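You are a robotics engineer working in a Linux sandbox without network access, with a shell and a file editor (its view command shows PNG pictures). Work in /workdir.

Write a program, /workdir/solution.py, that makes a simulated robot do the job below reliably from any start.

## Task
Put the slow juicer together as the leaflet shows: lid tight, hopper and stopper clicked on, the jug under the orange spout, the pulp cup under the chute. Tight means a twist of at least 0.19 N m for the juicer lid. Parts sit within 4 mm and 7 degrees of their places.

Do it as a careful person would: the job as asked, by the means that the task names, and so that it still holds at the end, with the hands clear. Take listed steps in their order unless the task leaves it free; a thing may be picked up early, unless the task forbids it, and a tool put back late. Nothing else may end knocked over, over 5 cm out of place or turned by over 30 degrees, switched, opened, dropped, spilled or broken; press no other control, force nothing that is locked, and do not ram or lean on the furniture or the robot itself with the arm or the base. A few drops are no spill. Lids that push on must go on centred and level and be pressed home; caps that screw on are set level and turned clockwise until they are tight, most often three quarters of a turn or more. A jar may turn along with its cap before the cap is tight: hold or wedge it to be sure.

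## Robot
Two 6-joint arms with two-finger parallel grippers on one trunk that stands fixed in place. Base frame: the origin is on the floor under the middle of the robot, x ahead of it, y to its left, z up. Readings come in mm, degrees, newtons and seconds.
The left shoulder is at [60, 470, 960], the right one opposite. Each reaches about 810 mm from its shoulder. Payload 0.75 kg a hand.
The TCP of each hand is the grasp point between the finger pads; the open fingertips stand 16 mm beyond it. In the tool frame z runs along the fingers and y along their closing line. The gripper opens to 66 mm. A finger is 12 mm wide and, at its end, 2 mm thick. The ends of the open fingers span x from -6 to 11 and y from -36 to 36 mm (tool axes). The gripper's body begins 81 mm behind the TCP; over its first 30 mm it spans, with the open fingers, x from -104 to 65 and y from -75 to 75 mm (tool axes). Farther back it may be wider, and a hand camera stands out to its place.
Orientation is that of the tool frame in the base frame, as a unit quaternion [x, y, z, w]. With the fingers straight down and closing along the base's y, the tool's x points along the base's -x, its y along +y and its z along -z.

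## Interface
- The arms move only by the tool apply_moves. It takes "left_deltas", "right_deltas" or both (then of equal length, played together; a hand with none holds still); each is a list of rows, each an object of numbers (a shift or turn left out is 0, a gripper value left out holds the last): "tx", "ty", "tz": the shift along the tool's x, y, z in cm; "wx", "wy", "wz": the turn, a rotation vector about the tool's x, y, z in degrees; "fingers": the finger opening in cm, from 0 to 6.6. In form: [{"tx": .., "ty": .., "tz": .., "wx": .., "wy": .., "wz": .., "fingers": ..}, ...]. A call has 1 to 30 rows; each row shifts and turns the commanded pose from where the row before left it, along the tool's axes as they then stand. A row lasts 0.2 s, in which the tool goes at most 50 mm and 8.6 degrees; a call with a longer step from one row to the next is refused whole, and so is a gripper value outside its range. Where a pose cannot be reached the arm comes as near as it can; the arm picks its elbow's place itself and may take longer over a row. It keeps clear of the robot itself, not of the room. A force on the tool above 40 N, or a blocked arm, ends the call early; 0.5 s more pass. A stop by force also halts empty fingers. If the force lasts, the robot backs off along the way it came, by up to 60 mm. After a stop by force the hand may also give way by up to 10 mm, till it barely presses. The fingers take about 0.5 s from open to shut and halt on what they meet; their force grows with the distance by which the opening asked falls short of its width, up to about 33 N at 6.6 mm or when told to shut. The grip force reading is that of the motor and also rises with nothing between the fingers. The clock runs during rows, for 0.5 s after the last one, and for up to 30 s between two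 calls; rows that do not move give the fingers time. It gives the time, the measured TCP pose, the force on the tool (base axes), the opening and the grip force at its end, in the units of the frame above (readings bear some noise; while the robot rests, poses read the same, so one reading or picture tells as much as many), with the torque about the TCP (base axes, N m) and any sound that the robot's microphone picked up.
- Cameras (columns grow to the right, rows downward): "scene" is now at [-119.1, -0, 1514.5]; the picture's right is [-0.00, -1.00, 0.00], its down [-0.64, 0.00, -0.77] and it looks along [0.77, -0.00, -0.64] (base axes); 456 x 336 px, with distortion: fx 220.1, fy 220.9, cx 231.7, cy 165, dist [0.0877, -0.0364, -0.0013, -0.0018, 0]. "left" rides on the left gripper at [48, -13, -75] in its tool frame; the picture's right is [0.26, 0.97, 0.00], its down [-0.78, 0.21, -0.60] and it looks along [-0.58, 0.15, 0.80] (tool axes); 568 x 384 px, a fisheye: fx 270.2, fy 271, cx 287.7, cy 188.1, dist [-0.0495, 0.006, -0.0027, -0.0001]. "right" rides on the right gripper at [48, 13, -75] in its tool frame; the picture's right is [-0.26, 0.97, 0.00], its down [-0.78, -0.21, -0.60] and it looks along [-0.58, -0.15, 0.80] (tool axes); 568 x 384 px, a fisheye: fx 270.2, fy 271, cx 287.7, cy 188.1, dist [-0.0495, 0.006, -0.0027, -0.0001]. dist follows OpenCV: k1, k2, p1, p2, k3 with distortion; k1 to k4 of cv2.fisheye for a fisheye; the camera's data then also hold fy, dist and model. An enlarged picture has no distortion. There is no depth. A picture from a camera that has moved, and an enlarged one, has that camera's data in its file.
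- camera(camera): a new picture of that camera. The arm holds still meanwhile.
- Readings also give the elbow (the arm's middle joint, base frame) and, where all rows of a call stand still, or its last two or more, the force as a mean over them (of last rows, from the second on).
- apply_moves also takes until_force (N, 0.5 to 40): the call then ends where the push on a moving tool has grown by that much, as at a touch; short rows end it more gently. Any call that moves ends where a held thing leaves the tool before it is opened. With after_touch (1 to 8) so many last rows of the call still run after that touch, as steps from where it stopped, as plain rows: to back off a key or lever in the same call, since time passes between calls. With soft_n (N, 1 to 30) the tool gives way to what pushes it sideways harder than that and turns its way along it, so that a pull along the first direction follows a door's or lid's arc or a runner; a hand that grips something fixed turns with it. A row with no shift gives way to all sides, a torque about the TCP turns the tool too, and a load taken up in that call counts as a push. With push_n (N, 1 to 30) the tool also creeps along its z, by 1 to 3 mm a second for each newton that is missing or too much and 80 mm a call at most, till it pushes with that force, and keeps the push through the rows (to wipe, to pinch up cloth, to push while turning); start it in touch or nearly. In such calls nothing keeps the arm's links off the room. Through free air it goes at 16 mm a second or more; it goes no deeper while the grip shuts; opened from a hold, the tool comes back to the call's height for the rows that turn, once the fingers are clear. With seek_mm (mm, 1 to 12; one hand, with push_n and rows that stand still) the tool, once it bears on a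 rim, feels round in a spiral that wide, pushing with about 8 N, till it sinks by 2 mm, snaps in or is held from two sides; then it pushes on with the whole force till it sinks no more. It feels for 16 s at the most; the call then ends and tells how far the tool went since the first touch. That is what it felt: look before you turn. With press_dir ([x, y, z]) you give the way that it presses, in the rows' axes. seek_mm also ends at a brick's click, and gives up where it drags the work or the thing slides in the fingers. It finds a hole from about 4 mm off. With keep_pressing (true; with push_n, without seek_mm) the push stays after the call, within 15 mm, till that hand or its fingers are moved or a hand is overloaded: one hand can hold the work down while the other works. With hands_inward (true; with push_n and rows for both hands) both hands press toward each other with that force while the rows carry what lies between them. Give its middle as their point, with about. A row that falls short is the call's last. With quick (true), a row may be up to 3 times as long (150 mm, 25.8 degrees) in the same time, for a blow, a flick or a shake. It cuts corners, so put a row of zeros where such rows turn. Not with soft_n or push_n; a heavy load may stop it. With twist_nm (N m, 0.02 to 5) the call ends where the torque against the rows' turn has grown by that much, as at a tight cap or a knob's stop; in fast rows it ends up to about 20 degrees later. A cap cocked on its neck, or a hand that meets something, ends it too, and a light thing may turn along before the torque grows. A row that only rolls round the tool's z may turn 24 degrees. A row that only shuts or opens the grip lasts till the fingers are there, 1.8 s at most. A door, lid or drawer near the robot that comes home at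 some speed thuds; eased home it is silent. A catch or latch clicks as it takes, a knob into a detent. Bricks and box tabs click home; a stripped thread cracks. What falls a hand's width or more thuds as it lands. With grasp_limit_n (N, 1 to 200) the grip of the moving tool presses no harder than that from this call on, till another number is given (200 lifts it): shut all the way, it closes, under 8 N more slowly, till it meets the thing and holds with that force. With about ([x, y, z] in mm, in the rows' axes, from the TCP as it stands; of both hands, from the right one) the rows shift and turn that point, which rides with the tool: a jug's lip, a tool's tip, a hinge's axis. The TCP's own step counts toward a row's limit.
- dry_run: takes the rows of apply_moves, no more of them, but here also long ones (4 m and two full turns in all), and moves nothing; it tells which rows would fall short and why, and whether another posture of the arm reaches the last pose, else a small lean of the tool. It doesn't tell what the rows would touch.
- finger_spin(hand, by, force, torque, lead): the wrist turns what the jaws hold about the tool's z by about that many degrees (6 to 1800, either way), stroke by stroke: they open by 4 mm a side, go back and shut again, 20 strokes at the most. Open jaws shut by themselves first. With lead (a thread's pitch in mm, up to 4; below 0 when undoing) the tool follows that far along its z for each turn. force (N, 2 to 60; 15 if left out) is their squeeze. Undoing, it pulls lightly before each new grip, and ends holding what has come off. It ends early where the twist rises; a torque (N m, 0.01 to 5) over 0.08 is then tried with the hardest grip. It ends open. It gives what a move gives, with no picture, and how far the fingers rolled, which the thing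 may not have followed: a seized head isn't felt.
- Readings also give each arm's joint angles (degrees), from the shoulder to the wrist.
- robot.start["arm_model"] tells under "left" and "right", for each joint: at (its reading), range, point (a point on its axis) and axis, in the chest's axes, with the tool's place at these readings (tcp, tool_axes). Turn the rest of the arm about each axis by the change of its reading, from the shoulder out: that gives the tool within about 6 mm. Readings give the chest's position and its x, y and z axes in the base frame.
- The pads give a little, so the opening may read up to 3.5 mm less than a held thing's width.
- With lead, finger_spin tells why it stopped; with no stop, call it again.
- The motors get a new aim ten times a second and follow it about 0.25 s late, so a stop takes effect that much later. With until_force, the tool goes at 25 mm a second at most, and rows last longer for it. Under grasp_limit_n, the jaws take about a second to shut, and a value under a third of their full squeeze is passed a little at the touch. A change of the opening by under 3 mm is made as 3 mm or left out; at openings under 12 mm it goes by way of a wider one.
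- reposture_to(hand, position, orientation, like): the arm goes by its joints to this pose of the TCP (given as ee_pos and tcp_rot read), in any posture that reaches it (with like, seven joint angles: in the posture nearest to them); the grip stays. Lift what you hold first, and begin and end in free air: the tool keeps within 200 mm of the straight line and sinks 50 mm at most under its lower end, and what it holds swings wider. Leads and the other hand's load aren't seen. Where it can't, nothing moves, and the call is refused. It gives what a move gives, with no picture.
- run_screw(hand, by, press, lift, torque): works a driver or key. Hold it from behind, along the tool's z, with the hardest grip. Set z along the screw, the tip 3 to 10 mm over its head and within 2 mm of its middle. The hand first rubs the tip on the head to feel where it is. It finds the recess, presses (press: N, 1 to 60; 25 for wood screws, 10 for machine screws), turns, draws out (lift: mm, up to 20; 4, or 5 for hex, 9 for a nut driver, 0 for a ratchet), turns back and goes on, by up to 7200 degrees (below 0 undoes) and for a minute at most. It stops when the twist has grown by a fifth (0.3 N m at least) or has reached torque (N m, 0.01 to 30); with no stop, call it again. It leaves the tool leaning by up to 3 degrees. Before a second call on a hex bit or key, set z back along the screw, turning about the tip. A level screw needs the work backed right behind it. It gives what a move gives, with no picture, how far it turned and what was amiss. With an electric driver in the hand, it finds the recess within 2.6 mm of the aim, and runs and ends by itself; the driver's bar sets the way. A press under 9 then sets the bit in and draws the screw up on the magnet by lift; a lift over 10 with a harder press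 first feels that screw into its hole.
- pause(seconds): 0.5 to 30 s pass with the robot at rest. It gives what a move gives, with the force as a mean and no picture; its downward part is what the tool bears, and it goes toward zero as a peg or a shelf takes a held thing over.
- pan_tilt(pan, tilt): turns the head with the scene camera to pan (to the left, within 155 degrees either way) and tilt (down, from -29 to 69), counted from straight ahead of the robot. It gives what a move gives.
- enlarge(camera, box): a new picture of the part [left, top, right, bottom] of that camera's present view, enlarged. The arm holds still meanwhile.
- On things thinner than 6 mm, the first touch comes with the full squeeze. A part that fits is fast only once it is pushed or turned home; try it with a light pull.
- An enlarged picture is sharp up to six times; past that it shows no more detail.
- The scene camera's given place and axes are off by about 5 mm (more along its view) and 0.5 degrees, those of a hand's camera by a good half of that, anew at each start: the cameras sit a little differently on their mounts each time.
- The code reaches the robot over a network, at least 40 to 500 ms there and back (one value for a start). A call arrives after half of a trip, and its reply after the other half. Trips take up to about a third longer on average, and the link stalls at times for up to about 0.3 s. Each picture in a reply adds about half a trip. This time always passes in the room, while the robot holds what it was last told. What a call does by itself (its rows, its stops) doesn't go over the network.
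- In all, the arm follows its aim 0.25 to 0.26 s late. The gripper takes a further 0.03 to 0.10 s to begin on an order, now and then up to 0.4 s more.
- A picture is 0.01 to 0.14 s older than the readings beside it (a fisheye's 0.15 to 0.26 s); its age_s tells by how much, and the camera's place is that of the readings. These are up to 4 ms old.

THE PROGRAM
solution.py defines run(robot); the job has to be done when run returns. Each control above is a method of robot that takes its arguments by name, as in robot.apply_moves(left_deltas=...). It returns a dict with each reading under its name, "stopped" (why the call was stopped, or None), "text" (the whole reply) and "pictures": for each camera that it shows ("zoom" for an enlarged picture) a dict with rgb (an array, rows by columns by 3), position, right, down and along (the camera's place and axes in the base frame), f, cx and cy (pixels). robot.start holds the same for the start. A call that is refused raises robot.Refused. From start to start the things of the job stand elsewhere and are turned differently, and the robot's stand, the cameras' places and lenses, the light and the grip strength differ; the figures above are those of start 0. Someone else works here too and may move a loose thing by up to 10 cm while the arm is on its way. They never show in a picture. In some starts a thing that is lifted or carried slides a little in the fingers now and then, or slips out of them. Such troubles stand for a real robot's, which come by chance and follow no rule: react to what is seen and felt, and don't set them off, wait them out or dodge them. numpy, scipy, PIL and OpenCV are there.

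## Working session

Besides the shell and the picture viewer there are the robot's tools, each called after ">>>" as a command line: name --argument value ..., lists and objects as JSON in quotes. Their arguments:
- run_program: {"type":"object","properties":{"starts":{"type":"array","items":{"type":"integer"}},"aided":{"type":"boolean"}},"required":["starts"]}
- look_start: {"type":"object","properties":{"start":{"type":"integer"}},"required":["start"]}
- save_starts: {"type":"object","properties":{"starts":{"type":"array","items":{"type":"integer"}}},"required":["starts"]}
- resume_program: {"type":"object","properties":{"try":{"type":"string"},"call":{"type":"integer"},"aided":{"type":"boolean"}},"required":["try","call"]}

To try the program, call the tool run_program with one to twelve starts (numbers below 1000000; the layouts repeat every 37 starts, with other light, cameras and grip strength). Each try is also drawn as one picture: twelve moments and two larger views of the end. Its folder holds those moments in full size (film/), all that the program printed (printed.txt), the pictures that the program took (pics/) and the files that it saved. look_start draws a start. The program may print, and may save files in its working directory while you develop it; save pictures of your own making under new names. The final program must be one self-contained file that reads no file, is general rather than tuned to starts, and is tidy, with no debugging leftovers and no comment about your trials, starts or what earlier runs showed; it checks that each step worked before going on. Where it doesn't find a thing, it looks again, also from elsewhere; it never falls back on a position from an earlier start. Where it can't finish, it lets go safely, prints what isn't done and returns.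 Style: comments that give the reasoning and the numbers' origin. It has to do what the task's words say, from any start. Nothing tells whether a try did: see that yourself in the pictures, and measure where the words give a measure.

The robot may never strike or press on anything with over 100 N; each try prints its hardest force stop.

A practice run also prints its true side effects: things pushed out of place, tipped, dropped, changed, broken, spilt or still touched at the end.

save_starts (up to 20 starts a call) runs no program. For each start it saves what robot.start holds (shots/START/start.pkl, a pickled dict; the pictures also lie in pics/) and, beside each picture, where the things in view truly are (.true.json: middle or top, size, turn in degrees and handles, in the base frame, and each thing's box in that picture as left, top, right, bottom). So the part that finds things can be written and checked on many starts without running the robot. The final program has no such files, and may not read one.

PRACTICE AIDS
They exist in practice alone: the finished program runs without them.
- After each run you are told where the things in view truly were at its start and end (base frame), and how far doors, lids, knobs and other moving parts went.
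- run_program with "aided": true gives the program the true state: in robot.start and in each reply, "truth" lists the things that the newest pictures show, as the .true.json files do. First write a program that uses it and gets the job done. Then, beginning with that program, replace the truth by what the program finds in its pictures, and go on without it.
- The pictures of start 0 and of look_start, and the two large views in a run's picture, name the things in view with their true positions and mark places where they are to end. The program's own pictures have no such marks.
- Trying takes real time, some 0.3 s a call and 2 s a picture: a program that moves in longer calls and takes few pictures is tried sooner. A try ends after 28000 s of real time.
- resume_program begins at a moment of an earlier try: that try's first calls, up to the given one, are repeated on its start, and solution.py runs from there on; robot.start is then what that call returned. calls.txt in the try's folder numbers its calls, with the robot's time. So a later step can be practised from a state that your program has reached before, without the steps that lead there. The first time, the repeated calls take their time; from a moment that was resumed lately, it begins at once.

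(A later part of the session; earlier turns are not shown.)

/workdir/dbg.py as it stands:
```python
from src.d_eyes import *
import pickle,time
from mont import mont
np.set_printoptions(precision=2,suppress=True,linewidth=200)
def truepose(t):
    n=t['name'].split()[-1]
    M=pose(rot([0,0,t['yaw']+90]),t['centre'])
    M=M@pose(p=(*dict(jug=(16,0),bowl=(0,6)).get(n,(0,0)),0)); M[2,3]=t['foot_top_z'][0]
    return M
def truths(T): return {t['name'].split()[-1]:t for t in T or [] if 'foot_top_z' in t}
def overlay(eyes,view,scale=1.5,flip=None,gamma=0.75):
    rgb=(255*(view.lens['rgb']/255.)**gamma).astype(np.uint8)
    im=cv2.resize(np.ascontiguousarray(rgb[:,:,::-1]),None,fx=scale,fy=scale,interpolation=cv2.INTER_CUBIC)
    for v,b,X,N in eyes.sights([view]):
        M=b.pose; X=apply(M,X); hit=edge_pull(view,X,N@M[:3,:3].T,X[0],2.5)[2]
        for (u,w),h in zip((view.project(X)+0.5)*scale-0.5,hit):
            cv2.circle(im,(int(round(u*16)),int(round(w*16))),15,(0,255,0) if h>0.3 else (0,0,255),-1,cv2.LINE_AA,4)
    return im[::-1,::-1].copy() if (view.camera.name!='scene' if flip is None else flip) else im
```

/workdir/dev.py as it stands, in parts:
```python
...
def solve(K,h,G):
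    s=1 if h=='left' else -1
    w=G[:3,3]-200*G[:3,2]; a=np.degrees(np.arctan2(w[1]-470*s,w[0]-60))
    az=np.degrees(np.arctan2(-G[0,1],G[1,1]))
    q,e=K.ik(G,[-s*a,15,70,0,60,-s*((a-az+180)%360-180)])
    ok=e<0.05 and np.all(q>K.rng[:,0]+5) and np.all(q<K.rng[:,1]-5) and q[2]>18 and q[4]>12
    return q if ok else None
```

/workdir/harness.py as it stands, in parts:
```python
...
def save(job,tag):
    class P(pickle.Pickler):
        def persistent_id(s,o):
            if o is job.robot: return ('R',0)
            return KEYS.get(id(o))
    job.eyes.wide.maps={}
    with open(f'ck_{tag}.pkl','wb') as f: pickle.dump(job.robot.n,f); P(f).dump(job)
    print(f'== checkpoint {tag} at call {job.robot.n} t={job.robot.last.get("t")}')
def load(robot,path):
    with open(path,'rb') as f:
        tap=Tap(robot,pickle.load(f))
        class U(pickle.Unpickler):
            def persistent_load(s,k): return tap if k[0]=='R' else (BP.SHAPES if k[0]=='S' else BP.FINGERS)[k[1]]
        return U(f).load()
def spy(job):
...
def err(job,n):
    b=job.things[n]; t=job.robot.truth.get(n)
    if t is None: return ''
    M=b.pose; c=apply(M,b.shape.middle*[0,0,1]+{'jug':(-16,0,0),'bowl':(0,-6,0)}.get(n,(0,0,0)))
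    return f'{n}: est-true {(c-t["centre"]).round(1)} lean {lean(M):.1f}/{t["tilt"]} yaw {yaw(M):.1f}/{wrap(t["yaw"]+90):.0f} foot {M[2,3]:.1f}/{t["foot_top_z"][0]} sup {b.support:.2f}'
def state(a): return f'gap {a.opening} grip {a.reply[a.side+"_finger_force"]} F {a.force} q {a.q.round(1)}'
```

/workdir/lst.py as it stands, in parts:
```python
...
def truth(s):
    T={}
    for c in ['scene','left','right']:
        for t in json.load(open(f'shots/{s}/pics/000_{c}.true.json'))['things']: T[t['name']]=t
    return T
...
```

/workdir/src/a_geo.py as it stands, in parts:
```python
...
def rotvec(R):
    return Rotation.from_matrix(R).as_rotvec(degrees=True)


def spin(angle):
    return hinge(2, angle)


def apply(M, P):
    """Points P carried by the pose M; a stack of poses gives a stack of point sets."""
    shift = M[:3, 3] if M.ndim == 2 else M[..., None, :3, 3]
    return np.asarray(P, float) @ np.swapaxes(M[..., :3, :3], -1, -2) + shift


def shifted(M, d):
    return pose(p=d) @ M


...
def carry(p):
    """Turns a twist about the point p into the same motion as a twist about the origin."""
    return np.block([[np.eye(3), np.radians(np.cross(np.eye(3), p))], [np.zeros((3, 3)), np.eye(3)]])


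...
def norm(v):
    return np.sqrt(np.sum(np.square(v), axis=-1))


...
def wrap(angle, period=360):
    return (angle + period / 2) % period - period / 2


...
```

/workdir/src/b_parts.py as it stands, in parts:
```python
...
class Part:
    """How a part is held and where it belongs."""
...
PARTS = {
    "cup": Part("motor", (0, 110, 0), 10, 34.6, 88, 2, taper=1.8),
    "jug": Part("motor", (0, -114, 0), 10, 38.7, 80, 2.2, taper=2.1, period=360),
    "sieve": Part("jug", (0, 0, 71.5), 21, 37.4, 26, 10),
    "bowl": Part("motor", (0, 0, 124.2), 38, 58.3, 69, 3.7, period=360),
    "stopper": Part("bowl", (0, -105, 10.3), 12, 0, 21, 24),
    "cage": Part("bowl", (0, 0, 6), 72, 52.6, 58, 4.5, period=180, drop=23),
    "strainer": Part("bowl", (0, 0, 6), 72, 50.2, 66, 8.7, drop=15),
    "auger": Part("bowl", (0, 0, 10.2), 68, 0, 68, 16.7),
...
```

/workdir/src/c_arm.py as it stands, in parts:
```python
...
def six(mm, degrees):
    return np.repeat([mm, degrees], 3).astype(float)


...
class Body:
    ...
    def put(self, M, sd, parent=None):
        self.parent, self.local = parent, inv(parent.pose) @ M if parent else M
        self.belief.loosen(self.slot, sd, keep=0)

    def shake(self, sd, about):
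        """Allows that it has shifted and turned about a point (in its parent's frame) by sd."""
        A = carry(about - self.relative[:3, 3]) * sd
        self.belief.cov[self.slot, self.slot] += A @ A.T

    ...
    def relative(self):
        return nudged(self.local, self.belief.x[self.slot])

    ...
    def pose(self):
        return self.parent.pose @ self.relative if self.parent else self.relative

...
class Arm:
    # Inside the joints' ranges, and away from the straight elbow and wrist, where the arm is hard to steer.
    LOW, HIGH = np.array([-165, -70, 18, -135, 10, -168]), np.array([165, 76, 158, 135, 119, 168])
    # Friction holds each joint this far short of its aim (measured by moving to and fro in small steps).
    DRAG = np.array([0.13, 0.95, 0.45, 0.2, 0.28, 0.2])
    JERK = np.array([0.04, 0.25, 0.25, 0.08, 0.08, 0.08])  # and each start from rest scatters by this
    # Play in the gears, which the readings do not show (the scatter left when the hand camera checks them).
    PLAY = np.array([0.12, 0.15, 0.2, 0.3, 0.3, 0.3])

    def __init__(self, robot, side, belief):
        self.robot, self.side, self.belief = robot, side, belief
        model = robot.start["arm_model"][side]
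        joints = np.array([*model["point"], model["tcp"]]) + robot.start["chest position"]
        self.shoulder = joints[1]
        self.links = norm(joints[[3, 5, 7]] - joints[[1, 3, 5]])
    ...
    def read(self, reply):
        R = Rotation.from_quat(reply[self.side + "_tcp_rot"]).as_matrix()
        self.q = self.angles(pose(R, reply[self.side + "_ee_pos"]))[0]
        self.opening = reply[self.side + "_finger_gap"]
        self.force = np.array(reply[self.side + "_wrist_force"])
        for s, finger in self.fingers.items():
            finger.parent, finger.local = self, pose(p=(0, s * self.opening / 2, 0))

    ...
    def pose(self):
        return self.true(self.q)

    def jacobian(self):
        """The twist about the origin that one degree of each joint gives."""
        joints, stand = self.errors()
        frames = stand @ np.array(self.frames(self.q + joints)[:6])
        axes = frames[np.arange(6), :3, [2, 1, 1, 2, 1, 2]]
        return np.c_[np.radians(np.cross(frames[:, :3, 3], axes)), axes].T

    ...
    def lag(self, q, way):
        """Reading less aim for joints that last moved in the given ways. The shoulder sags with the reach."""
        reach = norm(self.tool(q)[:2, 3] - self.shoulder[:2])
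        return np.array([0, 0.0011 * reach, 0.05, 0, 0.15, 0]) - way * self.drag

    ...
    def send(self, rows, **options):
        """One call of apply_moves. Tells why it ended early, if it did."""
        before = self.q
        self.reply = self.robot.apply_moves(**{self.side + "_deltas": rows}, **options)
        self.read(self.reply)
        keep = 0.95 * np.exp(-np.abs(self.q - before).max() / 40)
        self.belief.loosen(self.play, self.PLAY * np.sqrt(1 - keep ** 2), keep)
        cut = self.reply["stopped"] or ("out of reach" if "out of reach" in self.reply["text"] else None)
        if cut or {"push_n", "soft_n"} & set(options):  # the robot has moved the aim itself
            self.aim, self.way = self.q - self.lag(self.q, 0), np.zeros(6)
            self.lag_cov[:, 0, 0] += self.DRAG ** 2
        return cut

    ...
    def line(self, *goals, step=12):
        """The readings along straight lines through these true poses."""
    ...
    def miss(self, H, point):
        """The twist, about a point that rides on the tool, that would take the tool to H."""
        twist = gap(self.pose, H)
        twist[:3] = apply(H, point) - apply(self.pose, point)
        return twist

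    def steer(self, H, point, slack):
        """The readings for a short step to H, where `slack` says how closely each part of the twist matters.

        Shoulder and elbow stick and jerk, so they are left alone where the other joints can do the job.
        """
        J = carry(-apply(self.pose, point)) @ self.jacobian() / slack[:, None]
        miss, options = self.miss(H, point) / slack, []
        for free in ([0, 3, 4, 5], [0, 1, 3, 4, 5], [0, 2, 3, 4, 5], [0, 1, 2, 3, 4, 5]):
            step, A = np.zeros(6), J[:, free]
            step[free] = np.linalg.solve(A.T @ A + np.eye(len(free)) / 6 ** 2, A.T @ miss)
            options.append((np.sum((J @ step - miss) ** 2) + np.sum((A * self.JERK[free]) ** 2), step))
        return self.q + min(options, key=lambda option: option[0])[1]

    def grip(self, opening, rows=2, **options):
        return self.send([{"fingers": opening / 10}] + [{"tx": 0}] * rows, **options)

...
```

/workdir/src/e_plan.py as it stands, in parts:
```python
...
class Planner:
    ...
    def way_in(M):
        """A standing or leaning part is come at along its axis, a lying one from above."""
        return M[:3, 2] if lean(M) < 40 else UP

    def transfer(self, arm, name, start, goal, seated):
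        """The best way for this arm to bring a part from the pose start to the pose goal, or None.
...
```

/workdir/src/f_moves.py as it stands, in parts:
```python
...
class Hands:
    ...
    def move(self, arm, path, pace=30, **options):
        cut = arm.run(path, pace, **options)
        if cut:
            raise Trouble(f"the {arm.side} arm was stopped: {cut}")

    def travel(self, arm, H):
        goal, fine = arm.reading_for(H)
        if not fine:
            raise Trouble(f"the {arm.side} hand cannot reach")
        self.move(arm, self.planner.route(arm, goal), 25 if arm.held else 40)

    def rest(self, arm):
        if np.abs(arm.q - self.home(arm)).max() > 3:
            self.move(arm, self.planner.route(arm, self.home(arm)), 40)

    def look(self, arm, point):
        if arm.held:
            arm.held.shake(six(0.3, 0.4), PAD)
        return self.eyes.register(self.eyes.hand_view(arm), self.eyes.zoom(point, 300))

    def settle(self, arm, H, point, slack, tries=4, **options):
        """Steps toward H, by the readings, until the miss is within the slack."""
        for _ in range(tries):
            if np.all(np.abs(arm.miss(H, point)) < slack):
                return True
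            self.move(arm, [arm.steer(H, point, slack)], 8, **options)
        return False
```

```bash
cd /workdir && sed 's/array//g' runs/009_start1/printed.txt | cut -c1-220
```

```text
board: est-true [-0.2 -0.  -0. ] lean 0.0/0 yaw -0.0/0 foot 745.0/745.0 sup 0.70
motor: est-true [ 0.3 -0.2  0. ] lean 0.0/0 yaw -0.0/0 foot 757.0/757.0 sup 0.92
cup: est-true [0.6 1.1 0. ] lean 0.0/0 yaw -0.0/0 foot 757.0/757.0 sup 0.82
jug: est-true [ 0.4 -1.  -0. ] lean 0.2/0 yaw -23.0/-23 foot 757.0/757.0 sup 0.78
sieve: est-true [-0.6 -0.5 -0.1] lean 0.1/0 yaw 177.0/177 foot 756.9/757.0 sup 0.93
bowl: est-true [ 0.2  0.  -0. ] lean 0.0/0 yaw 0.1/0 foot 757.0/757.0 sup 0.74
stopper: est-true [-0.5  0.6  0. ] lean 0.0/0 yaw 118.0/118 foot 745.0/745.0 sup 0.88
cage: est-true [0.1 0.5 0. ] lean 0.1/0 yaw 0.5/0 foot 757.0/757.0 sup 0.86
strainer: est-true [ 0.3  0.8 -0. ] lean 0.0/0 yaw 0.0/0 foot 757.0/757.0 sup 0.87
auger: est-true [-0.1  0.6  0.5] lean 0.0/0 yaw 122.0/122 foot 757.0/757.0 sup 0.65
lid: est-true [-0.2 -0.5  0. ] lean 0.1/0 yaw -0.0/0 foot 757.0/757.0 sup 0.88
hopper: est-true [-0.2 -0.9  0. ] lean 0.1/0 yaw -126.0/-126 foot 757.0/757.0 sup 0.80
pusher: est-true [-0.5  0.3  0.5] lean 0.1/0 yaw 163.0/163 foot 757.0/757.0 sup 0.77
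== checkpoint cup at call 7 t=6.0
cup left 0.09329789023630192 -15
   11 cup: est-true [-50.3  21.2   0. ] lean 0.0/0 yaw -0.0/-1 foot 757.0/757.0 sup 0.05
   miss [ 0.16 -2.28 -0.41 -0.   -0.18  0.  ]
   14 cup: est-true [-50.3  21.2   0. ] lean 0.0/0 yaw -0.0/-1 foot 757.0/757.0 sup 0.08
   miss [ -1.58  -1.44 -11.55   0.14   0.45   0.08]
   settled False [ -1.62  -1.69 -11.55  -0.12   0.43   0.18]
   21 cup: est-true [-50.2  21.2   0. ] lean 0.1/1 yaw -0.0/-2 foot 757.0/757.0 sup 0.05 [ -1.39  -1.8  -11.27  -0.12   0.46   0.14]
   settled False [ -2.34  -1.6  -11.48  -0.16   0.75   0.39]
   shut gap 0.0 grip 24.1 F [ 1.7  0.9 11.5] q [  -8.9   34.4   89.2   17.5   75.5 -133. ]
   28 cup: est-true [-60.3  23.4  -0.2] lean 0.0/0 yaw 0.0/-10 foot 756.8/757.0 sup 0.06 (([0.7, 0.9, 4.5]), ([-0.1,  0.1, -0.1]))
   31 cup: est-true [-62.6  21.8  40.9] lean 0.9/0 yaw -0.0/-10 foot 797.9/757.0 sup 0.06 (([0.7, 0.9, 4.5]), ([-0.1,  0.1, -0.1])) gap 0.0 grip 24.1 F [-0.6  1.9 -6.7] q [  -9.    31.    86.1   16.8   82.6 -131. ]
   35 cup: est-true [ -29.7 -197.7   31.5] lean 0.1/0 yaw -14.7/-10 foot 788.5/757.0 sup 0.07 (([0.7, 0.9, 4.5]), ([-0.1,  0.1, -0.1])) [ -0.87  -0.8  -13.33  -0.05   0.01  -0.28]
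   settled False [-0.4  -0.28  1.41 -0.58 -0.58 -0.56]
   41 cup: est-true [ -29.9 -198.5   16.5] lean 0.9/0 yaw -14.4/-10 foot 773.6/757.0 sup 0.07 (([0.7, 0.9, 4.5]), ([-0.1,  0.1, -0.1])) [-0.08 -0.52  1.68 -0.59 -0.62 -0.66]
   settled True [-0.23 -0.46  2.47 -0.48 -0.71 -0.43]
   down 4 [-0.68 -0.19  0.68 -0.63 -0.98 -0.93] [-9.8  6.6  1.6]
   45 cup: est-true [ -28.9 -199.     3.8] lean 1.2/0 yaw -14.2/-10 foot 760.8/757.0 sup 0.06 (([0.7, 0.9, 4.5]), ([-0.1,  0.1, -0.1])) [-0.75 -0.04  0.53 -0.57 -1.   -0.91]
   settled False [-0.73  0.04  1.51 -0.67 -1.05 -1.15]
   down 0.0 [ 0.06  0.37 -1.93 -0.4  -1.25 -2.81] [ 2.1 -1.4  1.4]
   50 cup: est-true [ -29.6 -199.4    2.4] lean 1.3/0 yaw -12.2/-10 foot 759.4/757.0 sup 0.06 (([0.7, 0.9, 4.5]), ([-0.1,  0.1, -0.1])) [ 0.16  0.61 -2.09 -0.35 -1.26 -2.83]
   settled True [ 0.16  0.61 -2.09 -0.35 -1.26 -2.83]
== checkpoint cup_in at call 50 t=76.9
   53 cup: est-true [ -30.5 -198.6    0.3] lean 0.1/0 yaw -15.1/-10 foot 757.3/757.0 sup 0.07 [ 0.04  0.08 -0.1  -0.02 -0.02  0.  ]
   56 cup: est-true [ -30.5 -198.6    0.3] lean 0.1/0 yaw -15.1/-10 foot 757.3/757.0 sup 0.07 [ 0.06  0.13 -0.16 -0.03 -0.02  0.01]
   motor: est-true [ 0.3 -0.8  0.3] lean 0.1/0 yaw -0.1/0 foot 757.3/757.0 sup 0.89 motor: est-true [ 0.3 -0.8  0.3] lean 0.1/0 yaw -0.1/0 foot 757.3/757.0 sup 0.89
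== checkpoint bowl at call 56 t=84.9
bowl left 0.2653844861074023 0
   60 bowl: est-true [ 0.3 -0.1 -0. ] lean 0.2/0 yaw 0.1/0 foot 757.0/757.0 sup 0.73
   miss [-1.04  0.04 -0.75 -0.07  0.18 -0.1 ]
   63 bowl: est-true [ 0.2 -0.1  0.1] lean 0.2/0 yaw 0.1/0 foot 757.1/757.0 sup 0.73
   miss [-0.64 -0.86 -5.85 -0.07  0.17  0.29]
   settled False [-0.82 -1.45  1.82 -0.22  1.39 -0.15]
   70 bowl: est-true [ 0.3 -0.2  0.1] lean 0.2/0 yaw 0.1/0 foot 757.1/757.0 sup 0.67 [-0.72 -1.13  1.86 -0.1   1.44 -0.12]
   settled False [-0.61 -0.54  0.33 -0.2   1.06 -0.44]
   shut gap 3.6 grip 32.8 F [-8.7  5.1 -0.1] q [-30.3  59.4  51.9  15.7  44.  -20.8]
   77 bowl: est-true [0.7 0.3 0.2] lean 0.1/0 yaw -0.6/-1 foot 757.2/757.0 sup 0.69 (([-0.1, -0.4, -0. ]), ([-1. , -0.9, -0.7]))
   80 bowl: est-true [ 1.3 -0.2 -0.3] lean 2.9/3 yaw -1.9/-2 foot 787.0/781.0 sup 0.72 (([-0.3, -0.5, -0.2]), ([ 0.5, -0.1, -2.7])) gap 3.6 grip 32.9 F [-1.5  0.6 -8.2] q [-30.3  56.9  49.9  14.2  49.9 -18.5]
   83 bowl: est-true [ 0.3 -0.4  1.4] lean 1.2/1 yaw -0.2/0 foot 939.5/936.0 sup 0.73 (([-0.1, -0.4, -0. ]), ([ 0.8, -0.2, -2.8])) [  2.12  -2.2  -11.92  -1.1   -0.32   0.13]
   settled False [ 0.15  0.63  0.36 -1.03 -1.03 -0.02]
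   89 bowl: est-true [-0.1 -0.   0.7] lean 1.7/2 yaw -0.1/0 foot 926.9/923.0 sup 0.73 (([-0.1, -0.4, -0. ]), ([ 0.9, -0.2, -3. ])) [ 0.03  0.41  0.71 -1.22 -1.03  0.  ]
   settled False [ 0.31  0.65 -1.69 -1.01 -0.92  0.16]
   down 32 [ 0.23  0.45 -1.47 -1.93 -1.89  0.05] [ 0.1 -1.3  2.2]
   96 bowl: est-true [ 0.1 -0.5  0.8] lean 2.8/3 yaw -0.3/0 foot 915.1/908.0 sup 0.73 (([-0.1, -0.5, -0. ]), ([ 0.9, -0.2, -3.1])) [ 0.39  0.33 -1.47 -2.05 -1.83  0.2 ]
   settled True [ 0.39  0.33 -1.47 -2.05 -1.83  0.2 ]
   down 18 [ 0.68 -1.64  1.85 -1.59 -1.59 -0.08] [ 1.7 -1.8  1.4]
   99 bowl: est-true [-0.3 -0.4  1.3] lean 2.3/2 yaw 0.1/0 foot 897.5/892.0 sup 0.74 (([-0.1, -0.5, -0. ]), ([ 1. , -0.2, -3.1])) [ 0.6  -1.47  2.17 -1.63 -1.61 -0.17]
   settled False [ 0.32 -0.77 -2.9  -0.87 -0.85 -0.02]
   down 4 [-1.91 -0.55 -3.3  -1.6  -1.38 -0.21] [-2.5  1.1  1.6]
   104 bowl: est-true [ 0.4 -0.5  0.5] lean 2.0/2 yaw -0.3/0 foot 889.7/885.0 sup 0.76 (([-0.1, -0.5, -0.1]), ([ 0.2, -0.4, -3.1])) [-1.04  0.16 -3.98 -0.97 -1.73  0.2 ]
   settled True [-0.21  0.1  -2.9  -1.46 -1.46  0.43]
   down 0.0 [-0.35  0.13 -3.19 -1.74 -1.58  0.14] [-4.3  4.9 -0.1]
   108 bowl: est-true [-0.3 -0.1  0.8] lean 2.5/2 yaw -0.2/0 foot 885.1/879.0 sup 0.82 (([-0.1, -0.4, -0.1]), ([ 0.1, -0.5, -3.1])) [-0.32  0.24 -3.38 -1.69 -1.72  0.06]
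   settled True [-0.32  0.24 -3.38 -1.69 -1.72  0.06]
== checkpoint bowl_in at call 108 t=157.1
   111 bowl: est-true [-0.6 -0.3  0.7] lean 0.1/0 yaw -0.4/0 foot 882.8/882.0 sup 0.84 [ 0.24 -0.54  1.06  0.05  0.05 -0.26]
   114 bowl: est-true [-0.6 -0.2  0.7] lean 0.1/0 yaw -0.4/0 foot 882.7/882.0 sup 0.85 [ 0.25 -0.48  1.05  0.02  0.05 -0.25]
   motor: est-true [ 0.2 -0.6  0.5] lean 0.1/0 yaw -0.1/0 foot 757.5/757.0 sup 0.77 motor: est-true [ 0.2 -0.6  0.5] lean 0.1/0 yaw -0.1/0 foot 757.5/757.0 sup 0.77
== checkpoint cage at call 114 t=164.4
cage left 0.06953965883032961 0
   118 cage: est-true [0.4 0.3 0.2] lean 0.2/0 yaw 0.8/0 foot 757.2/757.0 sup 0.85
   miss [ 0.29  1.15  0.92  0.34 -0.18 -0.18]
   121 cage: est-true [0.4 0.3 0.1] lean 0.2/0 yaw 0.7/0 foot 757.1/757.0 sup 0.85
   miss [ 0.38  0.61 -5.57 -0.05  0.03  0.34]
   settled False [-0.28  1.23  0.31  0.21  0.95  0.04]
   128 cage: est-true [0.4 0.3 0.1] lean 0.2/0 yaw 0.7/0 foot 757.1/757.0 sup 0.85 [-0.58  0.85  0.15  0.16  1.    0.  ]
   settled True [-0.58  0.85  0.15  0.16  1.    0.  ]
   shut gap 2.6 grip 33.1 F [ 5.2 -1.2  3.9] q [-9.2 55.9 57.9 -7.3 51.4 28.4]
   131 cage: est-true [ 0.4  0.2 -0.4] lean 0.7/1 yaw 2.9/3 foot 757.6/757.0 sup 0.88 (([-0. , -0.2, -0.9]), ([-0.2, -0.8,  2.4]))
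   134 cage: est-true [ 1.   0.5 -0.1] lean 1.3/1 yaw 3.0/3 foot 800.9/799.0 sup 0.85 (([-0.1, -0.1, -1. ]), ([-0.4, -0.7,  2.6])) gap 2.6 grip 32.8 F [-0.5  0.5 -6.4] q [-9.2 53.  54.7 -6.5 57.9 27.2]
   137 cage: est-true [ 0.  -1.2  1.1] lean 0.1/0 yaw 0.3/0 foot 988.1/987.0 sup 0.83 (([ 0.2, -0.5, -0.9]), ([-0.7, -0.7,  3.1])) [  0.41  -0.05 -19.4    0.06   0.16  -0.68]
   settled False [ 1.4   0.6   0.77 -1.49 -1.1   0.73]
   143 cage: est-true [-0.4 -0.7  0.7] lean 1.9/2 yaw -1.0/-1 foot 968.7/965.0 sup 0.84 (([ 0.1, -0.5, -1. ]), ([-0.7, -0.7,  3.3])) [ 1.52  0.67 -0.01 -1.46 -1.17  0.63]
   settled False [ 1.54  1.16 -2.76 -1.27 -1.01  0.54]
   down 66 [ 1.91  0.25 -1.72 -1.35 -0.86  0.54] [10.5 -9.   3.8]
   150 cage: est-true [ 0.  -1.3  0.3] lean 1.6/1 yaw -0.9/-1 foot 956.3/954.0 sup 0.85 (([ 0.2, -0.6, -0.9]), ([-0.8, -0.7,  3.3])) [ 1.99  0.43 -1.64 -1.18 -0.93  0.5 ]
   settled False [ 1.81  0.51 -1.72 -1.03 -0.86  0.4 ]
   down 52 [ 1.82  0.36 -2.55 -0.84 -0.58  0.4 ] [ 7.6 -7.3  3.2]
   155 cage: est-true [-0.  -0.8  0.9] lean 1.1/1 yaw -0.9/-1 foot 942.9/941.0 sup 0.83 (([ 0.2, -0.6, -0.8]), ([-0.9, -0.6,  3.3])) [ 1.77  0.07 -2.22 -0.87 -0.47  0.49]
   settled False [ 1.44 -0.94 -0.6  -0.89 -0.36  0.23]
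   down 38 [ 0.16  0.29 -0.2  -1.67 -1.07  0.56] [-3.2  2.4  1.2]
   160 cage: est-true [-0.1 -0.6  0.6] lean 2.0/2 yaw -0.9/-1 foot 926.7/923.0 sup 0.78 (([ 0.1, -0.6, -0.8]), ([-1. , -0.6,  3.3])) [ 0.25  0.59  0.04 -1.52 -1.18  0.51]
   settled True [ 0.25  0.59  0.04 -1.52 -1.18  0.51]
   down 24 [ 0.81 -0.18  0.73 -1.38 -1.11  0.4 ] [ 0.8 -1.7  3.7]
   163 cage: est-true [ 0.  -0.9  0.6] lean 1.8/2 yaw -0.9/-1 foot 911.6/908.0 sup 0.77 (([ 0.2, -0.6, -0.7]), ([-1. , -0.6,  3.3])) [ 1.05  0.01  1.12 -1.32 -1.09  0.49]
   settled False [ 1.08  0.11 -0.55 -1.02 -0.79  0.63]
   down 23 [ 0.81  0.7  -1.59 -1.31 -0.39  0.46] [ 6.4 -5.7 -1.3]
   168 cage: est-true [-0.1 -0.5  0. ] lean 1.5/1 yaw -0.8/-1 foot 914.0/912.0 sup 0.77 (([ 0.1, -0.7, -0.8]), ([-1. , -0.6,  3.4])) [ 0.83  0.6  -2.33 -1.35 -0.4   0.34]
   settled False [ 1.3   0.87 -4.05 -1.12 -0.34  0.47]
== checkpoint cage_in at call 170 t=241.3
   173 cage: est-true [-0.1 -0.8  0.3] lean 0.2/0 yaw -1.0/-1 foot 890.3/890.0 sup 0.77 [ 0.36  0.39  1.64  0.06  0.06 -0.57]
   176 cage: est-true [-0.2 -0.7  0.4] lean 0.2/0 yaw -0.9/-1 foot 890.4/890.0 sup 0.77 [ 0.3   0.45  1.67  0.05  0.06 -0.51]
   bowl: est-true [ 0.4 -0.2  0.7] lean 0.1/0 yaw -0.4/0 foot 882.7/882.0 sup 0.82 motor: est-true [ 0.2 -0.6  0.5] lean 0.1/0 yaw -0.1/0 foot 757.5/757.0 sup 0.82
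== checkpoint strainer at call 176 t=247.2
strainer left 0.001149015585895559 315
   180 strainer: est-true [ 0.7  1.1 -0.2] lean 0.1/0 yaw -0.1/0 foot 756.8/757.0 sup 0.88
   miss [-1.19  1.52 -0.88  0.05  0.16  0.19]
   183 strainer: est-true [ 0.7  1.1 -0.2] lean 0.1/0 yaw -0.1/0 foot 756.8/757.0 sup 0.88
   miss [ 0.26  1.1  -6.41  0.08  0.05  0.01]
   settled True [ 0.1   0.35  0.6  -0.06 -0.2   0.08]
   187 strainer: est-true [ 0.7  1.1 -0.2] lean 0.0/0 yaw -0.1/0 foot 756.8/757.0 sup 0.87 [ 0.03  0.19  0.62 -0.1  -0.2   0.08]
   settled True [ 0.03  0.19  0.62 -0.1  -0.2   0.08]
   shut gap 9.8 grip 33.1 F [-3.1 -0.1  3.4] q [ 3.1 48.2 70.5 -0.  45.8  7.3]
   190 strainer: est-true [ 0.2  0.8 -0.2] lean 0.2/0 yaw -0.7/-1 foot 756.8/757.0 sup 0.87 (([ 0.7, -0.8, -0.9]), ([-0.1,  0.1, -0.8]))
   193 strainer: est-true [1.6 0.8 0.1] lean 4.8/5 yaw -0.9/-2 foot 796.2/791.0 sup 0.90 (([ 0.8, -0.6, -0.8]), ([ 4.7, -0.4, -2.6])) gap 9.2 grip 33.3 F [-1.4  0.3 -6.8] q [ 3.2 44.7 68.  -0.3 51.8  7.4]
   196 strainer: est-true [ 0.1 -0.5  1. ] lean 1.0/1 yaw -45.4/-46 foot 984.0/982.0 sup 0.90 (([ 0.8, -0.6, -1.1]), ([ 4.9, -0.6, -2.9])) [  0.37  -2.31 -15.28  -0.9    0.17  -0.04]
   settled False [-0.55  1.17  0.54 -0.55 -0.04  4.33]
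   202 strainer: est-true [ 0.1 -0.9  0.4] lean 0.7/1 yaw -49.7/-51 foot 967.4/966.0 sup 0.89 (([ 0.8, -0.7, -1.1]), ([ 5.1, -0.6, -3. ])) [-0.57  1.2   1.26 -0.68 -0.03  4.29]
   settled False [ 0.28  0.92  1.45 -0.07 -0.51  5.07]
   down 66 [-0.47  0.08  0.03 -1.   -0.95  6.9 ] [-2.9  3.1  0.7]
   209 strainer: est-true [-0.2 -1.1  1.1] lean 1.3/1 yaw -52.4/-53 foot 954.2/952.0 sup 0.89 (([ 0.9, -0.6, -1. ]), ([ 5.2, -0.6, -3.1])) [-0.9   0.2   0.52 -1.06 -0.66  7.  ]
   settled False [ 2.18  0.23  2.75 -1.03 -1.44  7.74]
   down 52 [ 0.2  -0.14 -0.12 -1.53 -1.42 10.3 ] [ 0.7 -0.4  2.9]
   214 strainer: est-true [ 0.1 -1.   0.5] lean 2.1/2 yaw -55.7/-57 foot 940.5/938.0 sup 0.89 (([ 0.9, -0.6, -1.1]), ([ 5.4, -0.5, -3.2])) [ 0.1  -0.22  0.15 -1.61 -1.25 10.31]
   settled True [ 0.1  -0.22  0.15 -1.61 -1.25 10.31]
   down 38 [ 2.06 -0.74  1.55 -0.79 -0.96  7.95] [13.8 -8.6  2.1]
   217 strainer: est-true [ 0.5 -0.5  0.6] lean 1.3/1 yaw -53.3/-54 foot 925.6/924.0 sup 0.90 (([ 0.9, -0.6, -1.1]), ([ 5.5, -0.5, -3.2])) [ 1.52 -1.23  1.05 -0.83 -0.87  7.82]
   settled False [ 1.48 -1.36  0.53 -0.77 -0.83  7.57]
   down 24 [-0.2  -0.37  0.54 -1.07 -1.07  9.09] [ 1.7 -1.5  3.2]
   222 strainer: est-true [ 0.2 -0.9  0.7] lean 1.6/2 yaw -54.5/-55 foot 911.7/910.0 sup 0.87 (([ 0.9, -0.6, -1.1]), ([ 5.6, -0.6, -3.2])) [-0.04  0.06  1.   -1.09 -1.08  9.03]
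   settled True [-0.04  0.06  1.   -1.09 -1.08  9.03]
   down 15 [ 0.54  0.83  1.55 -1.2  -1.39 10.69] [-3.8  2.3 -0.5]
   225 strainer: est-true [ 0.6 -0.6  0.9] lean 1.9/2 yaw -56.2/-57 foot 901.9/899.0 sup 0.89 (([ 0.9, -0.6, -1.2]), ([ 5.6, -0.5, -3.3])) [ 0.67  0.63  1.8  -1.28 -1.31 10.74]
   settled True [ 0.67  0.63  1.8  -1.28 -1.31 10.74]
== checkpoint strainer_in at call 225 t=311.3
   228 strainer: est-true [ 0.5 -1.   0.3] lean 0.9/1 yaw -45.4/-56 foot 891.3/890.0 sup 0.85 [-0.43 -0.23  2.66 -0.68  0.66 -0.  ]
   231 strainer: est-true [1.3 0.  1.2] lean 0.8/0 yaw -45.5/-56 foot 891.2/890.0 sup 0.77 [-0.65 -0.23  2.52 -0.6   0.59 -0.01]
   bowl: est-true [ 0.5 -1.1  0.7] lean 0.1/0 yaw -0.4/-1 foot 882.7/882.0 sup 0.72 motor: est-true [ 0.2 -0.6  0.5] lean 0.1/0 yaw -0.1/0 foot 757.5/757.0 sup 0.81
== checkpoint auger at call 231 t=319.7
auger left 0.027091239169200032 75
   235 auger: est-true [0.  0.8 0.6] lean 0.2/0 yaw 122.0/122 foot 757.1/757.0 sup 0.66
   miss [ 0.78  0.2   0.28  0.4   0.07 -0.37]
   238 auger: est-true [0.  0.8 0.6] lean 0.2/0 yaw 122.0/122 foot 757.1/757.0 sup 0.67
   miss [-0.97  1.33 -7.36  0.54 -0.03 -0.06]
   settled False [ 0.53  0.85  0.71  0.6  -0.5   0.02]
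   245 auger: est-true [-0.   0.8  0.6] lean 0.3/0 yaw 122.0/122 foot 757.1/757.0 sup 0.66 [ 0.22  0.7   0.51  0.53 -0.39  0.04]
   settled True [ 0.22  0.7   0.51  0.53 -0.39  0.04]
   shut gap 16.0 grip 33.3 F [10.  -0.4  0.2] q [  1.8  29.5 103.    0.4  32.4   4.1]
   248 auger: est-true [-0.   1.5 -0.1] lean 0.5/0 yaw 122.0/122 foot 757.4/757.0 sup 0.64 (([0.1, 0.3, 0.1]), ([ 0.5, -0. , -0.1]))
   251 auger: est-true [0.4 1.4 1.1] lean 1.5/0 yaw 122.2/122 foot 802.6/802.0 sup 0.67 (([ 0.2,  0.2, -0.3]), ([-0.1,  1.5,  0.1])) gap 16.0 grip 33.3 F [ 0.1 -1.3 -8. ] q [  1.9  24.2 100.7   0.4  40.    3.9]
   254 auger: est-true [-1.3 -1.2  1.1] lean 0.8/2 yaw 74.8/74 foot 984.6/981.0 sup 0.67 (([ 0. , -0.3, -0.5]), ([-0.5,  1.6,  0.3])) [ -0.69  -2.29 -15.78  -0.45  -0.58  -0.22]
   settled False [ 1.4  -3.54  2.96 -2.32 -2.14  0.08]
   260 auger: est-true [-1.2 -1.2  1.4] lean 3.3/4 yaw 74.5/74 foot 966.0/961.0 sup 0.64 (([ 0. , -0.3, -0.5]), ([-0.5,  1.5,  0.3])) [ 1.33 -3.51  2.88 -2.32 -2.25  0.02]
   settled False [ 1.97 -2.34  1.16 -2.03 -2.12  0.09]
   down 62 [ 0.99 -0.34 -0.09 -0.74 -0.8   0.2 ] [ 11.8 -11.9   2.8]
   267 auger: est-true [-1.  -1.   1.8] lean 1.3/2 yaw 74.3/74 foot 955.3/952.0 sup 0.63 (([ 0.1, -0.3, -0.4]), ([-0.6,  1.4,  0.3])) [ 1.18 -0.59 -0.45 -0.77 -0.9   0.23]
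   settled False [ 0.85 -1.2  -1.18 -0.78 -0.9   0.23]
   down 48 [ 0.23 -2.14  2.43 -2.32 -2.11  0.22] [ 0.9 -1.2  3.4]
   272 auger: est-true [-1.2 -0.9  1.5] lean 3.1/4 yaw 74.3/74 foot 938.1/933.0 sup 0.72 (([ 0.1, -0.3, -0.4]), ([-0.6,  1.5,  0.3])) [ 0.12 -1.66  2.76 -2.21 -2.04  0.21]
   settled False [ 0.83 -0.96 -0.28 -1.66 -1.83 -0.22]
   down 34 [ 1.01 -1.07  0.63 -0.79 -0.96 -0.36] [ 11.7 -10.3   2.1]
   277 auger: est-true [-0.5 -1.6  1. ] lean 1.1/2 yaw 74.8/74 foot 926.5/923.0 sup 0.73 (([ 0.1, -0.1, -0.4]), ([-0.5,  1.6,  0.3])) [ 0.64 -0.93  0.38 -0.7  -0.78 -0.32]
   settled False [ 1.35 -1.43  0.52 -0.71 -0.79 -0.33]
   down 20 [ 1.19  0.16 -2.29 -1.32 -1.51 -0.14] [-3.7  2.7  3.4]
   282 auger: est-true [-0.6 -1.3  1.2] lean 1.8/2 yaw 74.7/74 foot 914.8/911.0 sup 0.82 (([ 0.1, -0.1, -0.4]), ([-0.6,  2. ,  0.3])) [ 1.05  0.63 -1.9  -0.98 -1.37 -0.18]
   settled False [ 0.71  0.55 -1.79 -1.03 -1.25 -0.35]
   down 6 [ -0.13   0.79 -13.34  -1.23  -1.24   0.04] [-6.9  2.5 11.9]
   287 auger: est-true [ 0.1 -0.8  1.3] lean 2.1/3 yaw 74.3/74 foot 911.9/908.0 sup 0.79 (([ 0.1, -0.1, -0.5]), ([-0.9,  1.9,  0.3])) [  0.55   1.01 -13.    -1.15  -1.61   0.14]
   settled False [  0.21   1.18 -11.95  -1.15  -1.6    0.13]
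   down 0.0 [ -5.82   6.58 -15.52   0.43   0.11   0.12] [ 5.  -8.9 23.1]
   292 auger: est-true [ 2.3 -3.4  0.3] lean 0.2/8 yaw 74.5/69 foot 908.8/902.0 sup 0.48 (([-0.1, -0. , -0.7]), ([-0.7,  1.6,  0.4])) [ -5.79   6.53 -15.96   0.25   0.02  -0.03]
   settled False [ 2.79 -2.93  0.27 -1.97 -2.14 -0.04]
== checkpoint auger_in at call 294 t=404.4
   297 auger: est-true [-0.7 -0.5  1.7] lean 0.6/0 yaw 74.5/60 foot 893.2/892.0 sup 0.84 [-0.56  0.75  0.33  0.34  0.45  0.  ]
   300 auger: est-true [-0.7 -0.4  1.6] lean 0.7/0 yaw 74.5/60 foot 893.1/892.0 sup 0.80 [-0.61  0.85  0.28  0.41  0.5   0.01]
   bowl: est-true [-0.5 -1.   0.7] lean 0.1/0 yaw -0.5/-1 foot 882.7/882.0 sup 0.80 motor: est-true [ 0.2 -0.5  0.5] lean 0.1/0 yaw -0.1/0 foot 757.5/757.0 sup 0.84
== checkpoint end at call 300 t=410.3
```

View /workdir/runs/009_start1/film.png

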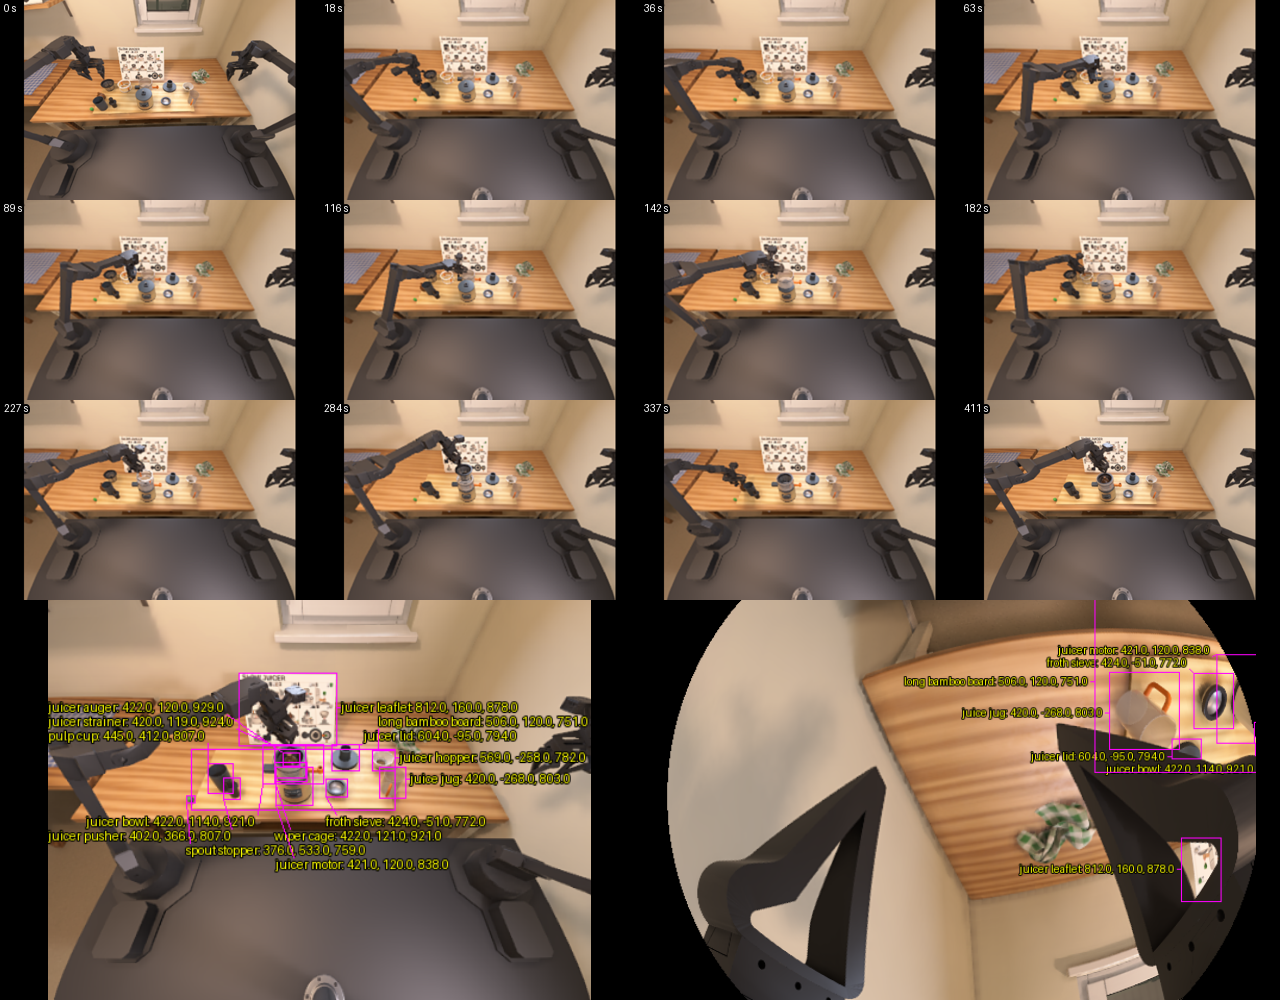

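```bash
cd /workdir
python3 - <<'E'
s=open('src/b_parts.py').read()
s=s.replace('(0, 0, 124.2), 38','(0, 0, 125), 38').replace('"cage": Part("bowl", (0, 0, 6), 72','"cage": Part("bowl", (0, 0, 8), 70').replace('"strainer": Part("bowl", (0, 0, 6), 72','"strainer": Part("bowl", (0, 0, 8), 70').replace('drop=23','drop=21').replace('drop=15','drop=12')
open('src/b_parts.py','w').write(s)
s=open('src/c_arm.py').read()
a=s.index('    def steer('); b=s.index('    def grip(')
s=s[:a]+'''    def steer(self, H, point, free):
        """The readings for a short step toward H by the free joints alone. The point's place on the level counts most."""
        slack = np.array([0.3, 0.3, 2, 1.5, 1.5, 1.5])
        J = carry(-apply(self.pose, point))[:] @ self.jacobian()[:, free] / slack[:, None]
        step = np.zeros(6)
        step[free] = np.linalg.solve(J.T @ J + np.eye(len(free)) / 4 ** 2, J.T @ (self.miss(H, point) / slack))
        return self.q + step

'''+s[b:]
s=s.replace("[:] @"," @")
s=s.replace('''    JERK = np.array([0.04, 0.25, 0.25, 0.08, 0.08, 0.08])  # and each start from rest scatters by this
''','')
open('src/c_arm.py','w').write(s)
s=open('src/f_moves.py').read()
a=s.index('    def settle(')
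s=s[:a]+'''    def trim(self, arm, H, point, within, **options):
        """Brings a point that rides on the tool over its place. Shoulder and elbow jerk, so they are left as they stick."""
        for _ in range(4):
            if norm(arm.miss(H, point)[:2]) < within:
                break
            self.move(arm, [arm.steer(H, point, [0, 3, 4, 5])], 8, **options)
'''
open('src/f_moves.py','w').write(s)
s=open('harness.py').read()
s+='''
def watch_runs():
    "log every arm.run for the friction statistics"
    import src.c_arm as CA
    if hasattr(CA.Arm,'plain'): return
    CA.Arm.plain=CA.Arm.run
    def run(self,path,*a,**k):
        q0,w0=self.q.copy(),self.way.copy(); out=self.plain(path,*a,**k)
        with open('runs.txt','a') as f: print(self.robot.n,self.side,int(k.get('touching',False)),*np.r_[q0,w0,path[-1],self.q,self.way,self.drag].round(3),file=f)
        return out
    CA.Arm.run=run
watch_runs()
'''
open('harness.py','w').write(s)
E
cat > exp.py <<'E'
from harness import *
from src.f_moves import *
def slip(J,t,name):
    G=inv(J.things[name].relative); return f'slip {(apply(G,PAD)-apply(t.grasp,PAD)).round(1)} {rotvec(t.grasp[:3,:3].T@G[:3,:3]).round(1)}'
def plan(J,name,sides=('left','right')):
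    part=PARTS[name]
    ts=[J.planner.transfer(a,name,J.things[name].pose,J.things[part.base].pose@pose(p=part.seat),True) for a in J.arms if a.side in sides]
    t=min([t for t in ts if t],key=lambda t:t.cost); print(name,t.arm.side,t.cost,t.turn); return t
def pick(J,t,name,**kw):
    arm,body,part=t.arm,J.things[name],PARTS[name]
    at=lambda h: shifted(body.pose@t.grasp,h*J.planner.way_in(body.pose))
    for o in J.arms:
        if o is not arm and not kw.get('stay'): J.rest(o)
    arm.grip(min(part.width+24,66))
    J.travel(arm,at(50))
    for h in (18,0):
        J.look(arm,apply(body.pose,body.shape.middle)); print('  ',J.robot.n,err(J,name))
        J.move(arm,arm.line(at(h)),12); print('   miss',arm.miss(at(h),PAD))
    J.trim(arm,at(0),PAD,0.8); print('   trimmed',arm.miss(at(0),PAD))
    arm.grip(0,4); print('   shut',state(arm))
    body.put(body.pose,six(0,0),arm); arm.held=body; body.shake(six(1,2),PAD)
    J.move(arm,arm.line(shifted(arm.pose,45*UP)),10); body.shake(six(1,3),PAD)
    J.look(arm,apply(body.pose,body.shape.middle)); print('  ',J.robot.n,err(J,name),slip(J,t,name),state(arm))
def hover(J,t,name):
    arm,body,part=t.arm,J.things[name],PARTS[name]; base=J.things[part.base]
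    goal=lambda: base.pose@pose(p=part.seat)@spin(t.turn)
    at=lambda h: goal()@pose(p=h*UP)@inv(body.relative)
    foot=lambda: body.relative[:3,3]
    J.travel(arm,at(part.lead+28)); body.shake(six(1,2),PAD)
    J.look(arm,body.pose[:3,3]); print('  ',J.robot.n,err(J,name),slip(J,t,name))
    h=part.lead+7
    J.move(arm,arm.line(at(h)),10); print('   miss',arm.miss(at(h),foot()))
    for k in range(2):
        J.look(arm,body.pose[:3,3]); print('  ',J.robot.n,err(J,name),slip(J,t,name),arm.miss(at(h),foot()))
        J.trim(arm,at(h),foot(),0.35); print('   trimmed',J.robot.n,arm.miss(at(h),foot()))
def tools(J,t,name):
    arm,body,part=t.arm,J.things[name],PARTS[name]; base=J.things[part.base]
    goal=lambda: base.pose@pose(p=part.seat)@spin(t.turn)
    at=lambda h: goal()@pose(p=h*UP)@inv(body.relative)
    foot=lambda: body.relative[:3,3]
    return arm,body,base,goal,at,foot
def tr(J,*names):
    return ' | '.join(f"{n} {t['centre']} tilt {t['tilt']} yaw {wrap(t['yaw']+90):.0f} z {t['foot_top_z']}" for n in names for t in [J.robot.truth[n]])
E
cat > solution.py <<'E'
import sys; sys.path.insert(0,'/workdir')
from exp import *
def run(robot):
    J=load(robot,'/workdir/runs/009_start1/ck_cage.pkl'); spy(J)
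    name='stopper'; t=plan(J,name); pick(J,t,name); hover(J,t,name); J.t=t; save(J,'hover')
    arm,body,base,goal,at,foot=tools(J,t,name)
    for h in (8,4,0,-3,-6,-9):
        J.move(arm,[arm.steer(at(h),foot(),[0,1,3,4,5])],4,touching=True); print('   down',h,arm.miss(at(h),foot()),arm.force)
        J.look(arm,body.pose[:3,3]); print('  ',J.robot.n,slip(J,t,name),tr(J,'stopper','bowl','motor'))
    arm.grip(36,3); arm.held=None; body.put(goal(),six(2,2))
    J.move(arm,arm.line(shifted(arm.pose,50*UP)),15)
    J.look(arm,body.pose[:3,3]); print('  ',J.robot.n,err(J,name),gap(goal(),body.pose),tr(J,'stopper','bowl','motor'))
    save(J,'end')
E
```

```text
(no output)
```

>>> resume_program --try "009_start1" --call 114 --aided true

```text
start 1: the program crashed; ended at 172 s after 2 calls; force stops 1, the hardest at 49 N; side effects: ju pulp is still touched; picture: runs/010_start1/film.png
truly, at the start (base frame, mm): juice jug middle [420.0, -268.0, 803.0], turned -113.0 degrees; froth sieve middle [424.0, -51.0, 772.0], turned 87.0 degrees; pulp cup middle [391.0, 450.0, 807.0], turned -90.0 degrees; juicer bowl middle [604.0, 119.0, 796.0], turned -90.0 degrees; wiper cage middle [604.0, 315.0, 788.0], turned -90.0 degrees; juicer strainer middle [604.0, 455.0, 791.0], turned -90.0 degrees; juicer auger middle [486.0, 490.0, 794.0], turned 32.0 degrees; juicer pusher middle [402.0, 366.0, 807.0], turned 73.0 degrees; spout stopper middle [376.0, 533.0, 759.0], turned 28.0 degrees; juicer lid middle [604.0, -95.0, 794.0], turned -90.0 degrees; juicer hopper middle [569.0, -258.0, 782.0], turned 144.0 degrees; juicer motor middle [421.0, 120.0, 838.0], turned -90.0 degrees; long bamboo board middle [506.0, 120.0, 751.0], turned -90.0 degrees
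truly, at the end (base frame, mm): juice jug middle [420.0, -268.0, 803.0], turned -113.0 degrees; froth sieve middle [424.0, -51.0, 772.0], turned 87.0 degrees; pulp cup middle [441.0, 439.0, 810.0], turned -179.0 degrees; juicer bowl middle [422.0, 113.0, 921.0], turned -90.0 degrees; wiper cage middle [604.0, 315.0, 788.0], turned -90.0 degrees; juicer strainer middle [604.0, 455.0, 791.0], turned -90.0 degrees; juicer auger middle [486.0, 490.0, 794.0], turned 32.0 degrees; juicer pusher middle [401.0, 365.0, 808.0], turned 74.0 degrees; spout stopper middle [376.0, 533.0, 759.0], turned 28.0 degrees; juicer lid middle [604.0, -95.0, 794.0], turned -90.0 degrees; juicer hopper middle [569.0, -258.0, 782.0], turned 144.0 degrees; juicer motor middle [421.0, 120.0, 838.0], turned -90.0 degrees; long bamboo board middle [506.0, 120.0, 751.0], turned -90.0 degrees
stopper left 2.645199033282083 120
   [116] apply_moves stopped in row 18 (left hand): the force on the tool passed its limit at 49 N (the readings are from after the stop); the commanded pose is now the measured one ['stops so far: 1, the hardest at 49 N', 'stopped in row 18 (left hand): the force on the tool passed its limit at 49 N (the readings are from after the stop); the commanded pose is now the measured one']
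Traceback (most recent call last):
  File "solution.py", line 5, in run
    name='stopper'; t=plan(J,name); pick(J,t,name); hover(J,t,name); J.t=t; save(J,'hover')
                                    ~~~~^^^^^^^^^^
  File "/workdir/exp.py", line 15, in pick
    J.travel(arm,at(50))
    ~~~~~~~~^^^^^^^^^^^^
  File "/workdir/src/f_moves.py", line 27, in travel
    self.move(arm, self.planner.route(arm, goal), 25 if arm.held else 40)
    ~~~~~~~~~^^^^^^^^^^^^^^^^^^^^^^^^^^^^^^^^^^^^^^^^^^^^^^^^^^^^^^^^^^^^
  File "/workdir/src/f_moves.py", line 21, in move
    raise Trouble(f"the {arm.side} arm was stopped: {cut}")
src.c_arm.Trouble: the left arm was stopped: stopped in row 18 (left hand): the force on the tool passed its limit at 49 N (the readings are from after the stop); the commanded pose is now the measured one
```

```bash
cd /workdir && python3 - <<'E'
s=open('src/c_arm.py').read()
s=s.replace("self.aim, self.way = self.q - self.lag(self.q, 0), np.zeros(6)","self.aim, self.way = self.q.copy(), np.zeros(6)")
open('src/c_arm.py','w').write(s)
s=open('solution.py').read()
s=s.replace("spy(J)\n","spy(J)\n    J.things['cup'].put(pose(p=(445,412,757)),six(1,.2))\n")
open('solution.py','w').write(s)
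E
```

```text
(no output)
```

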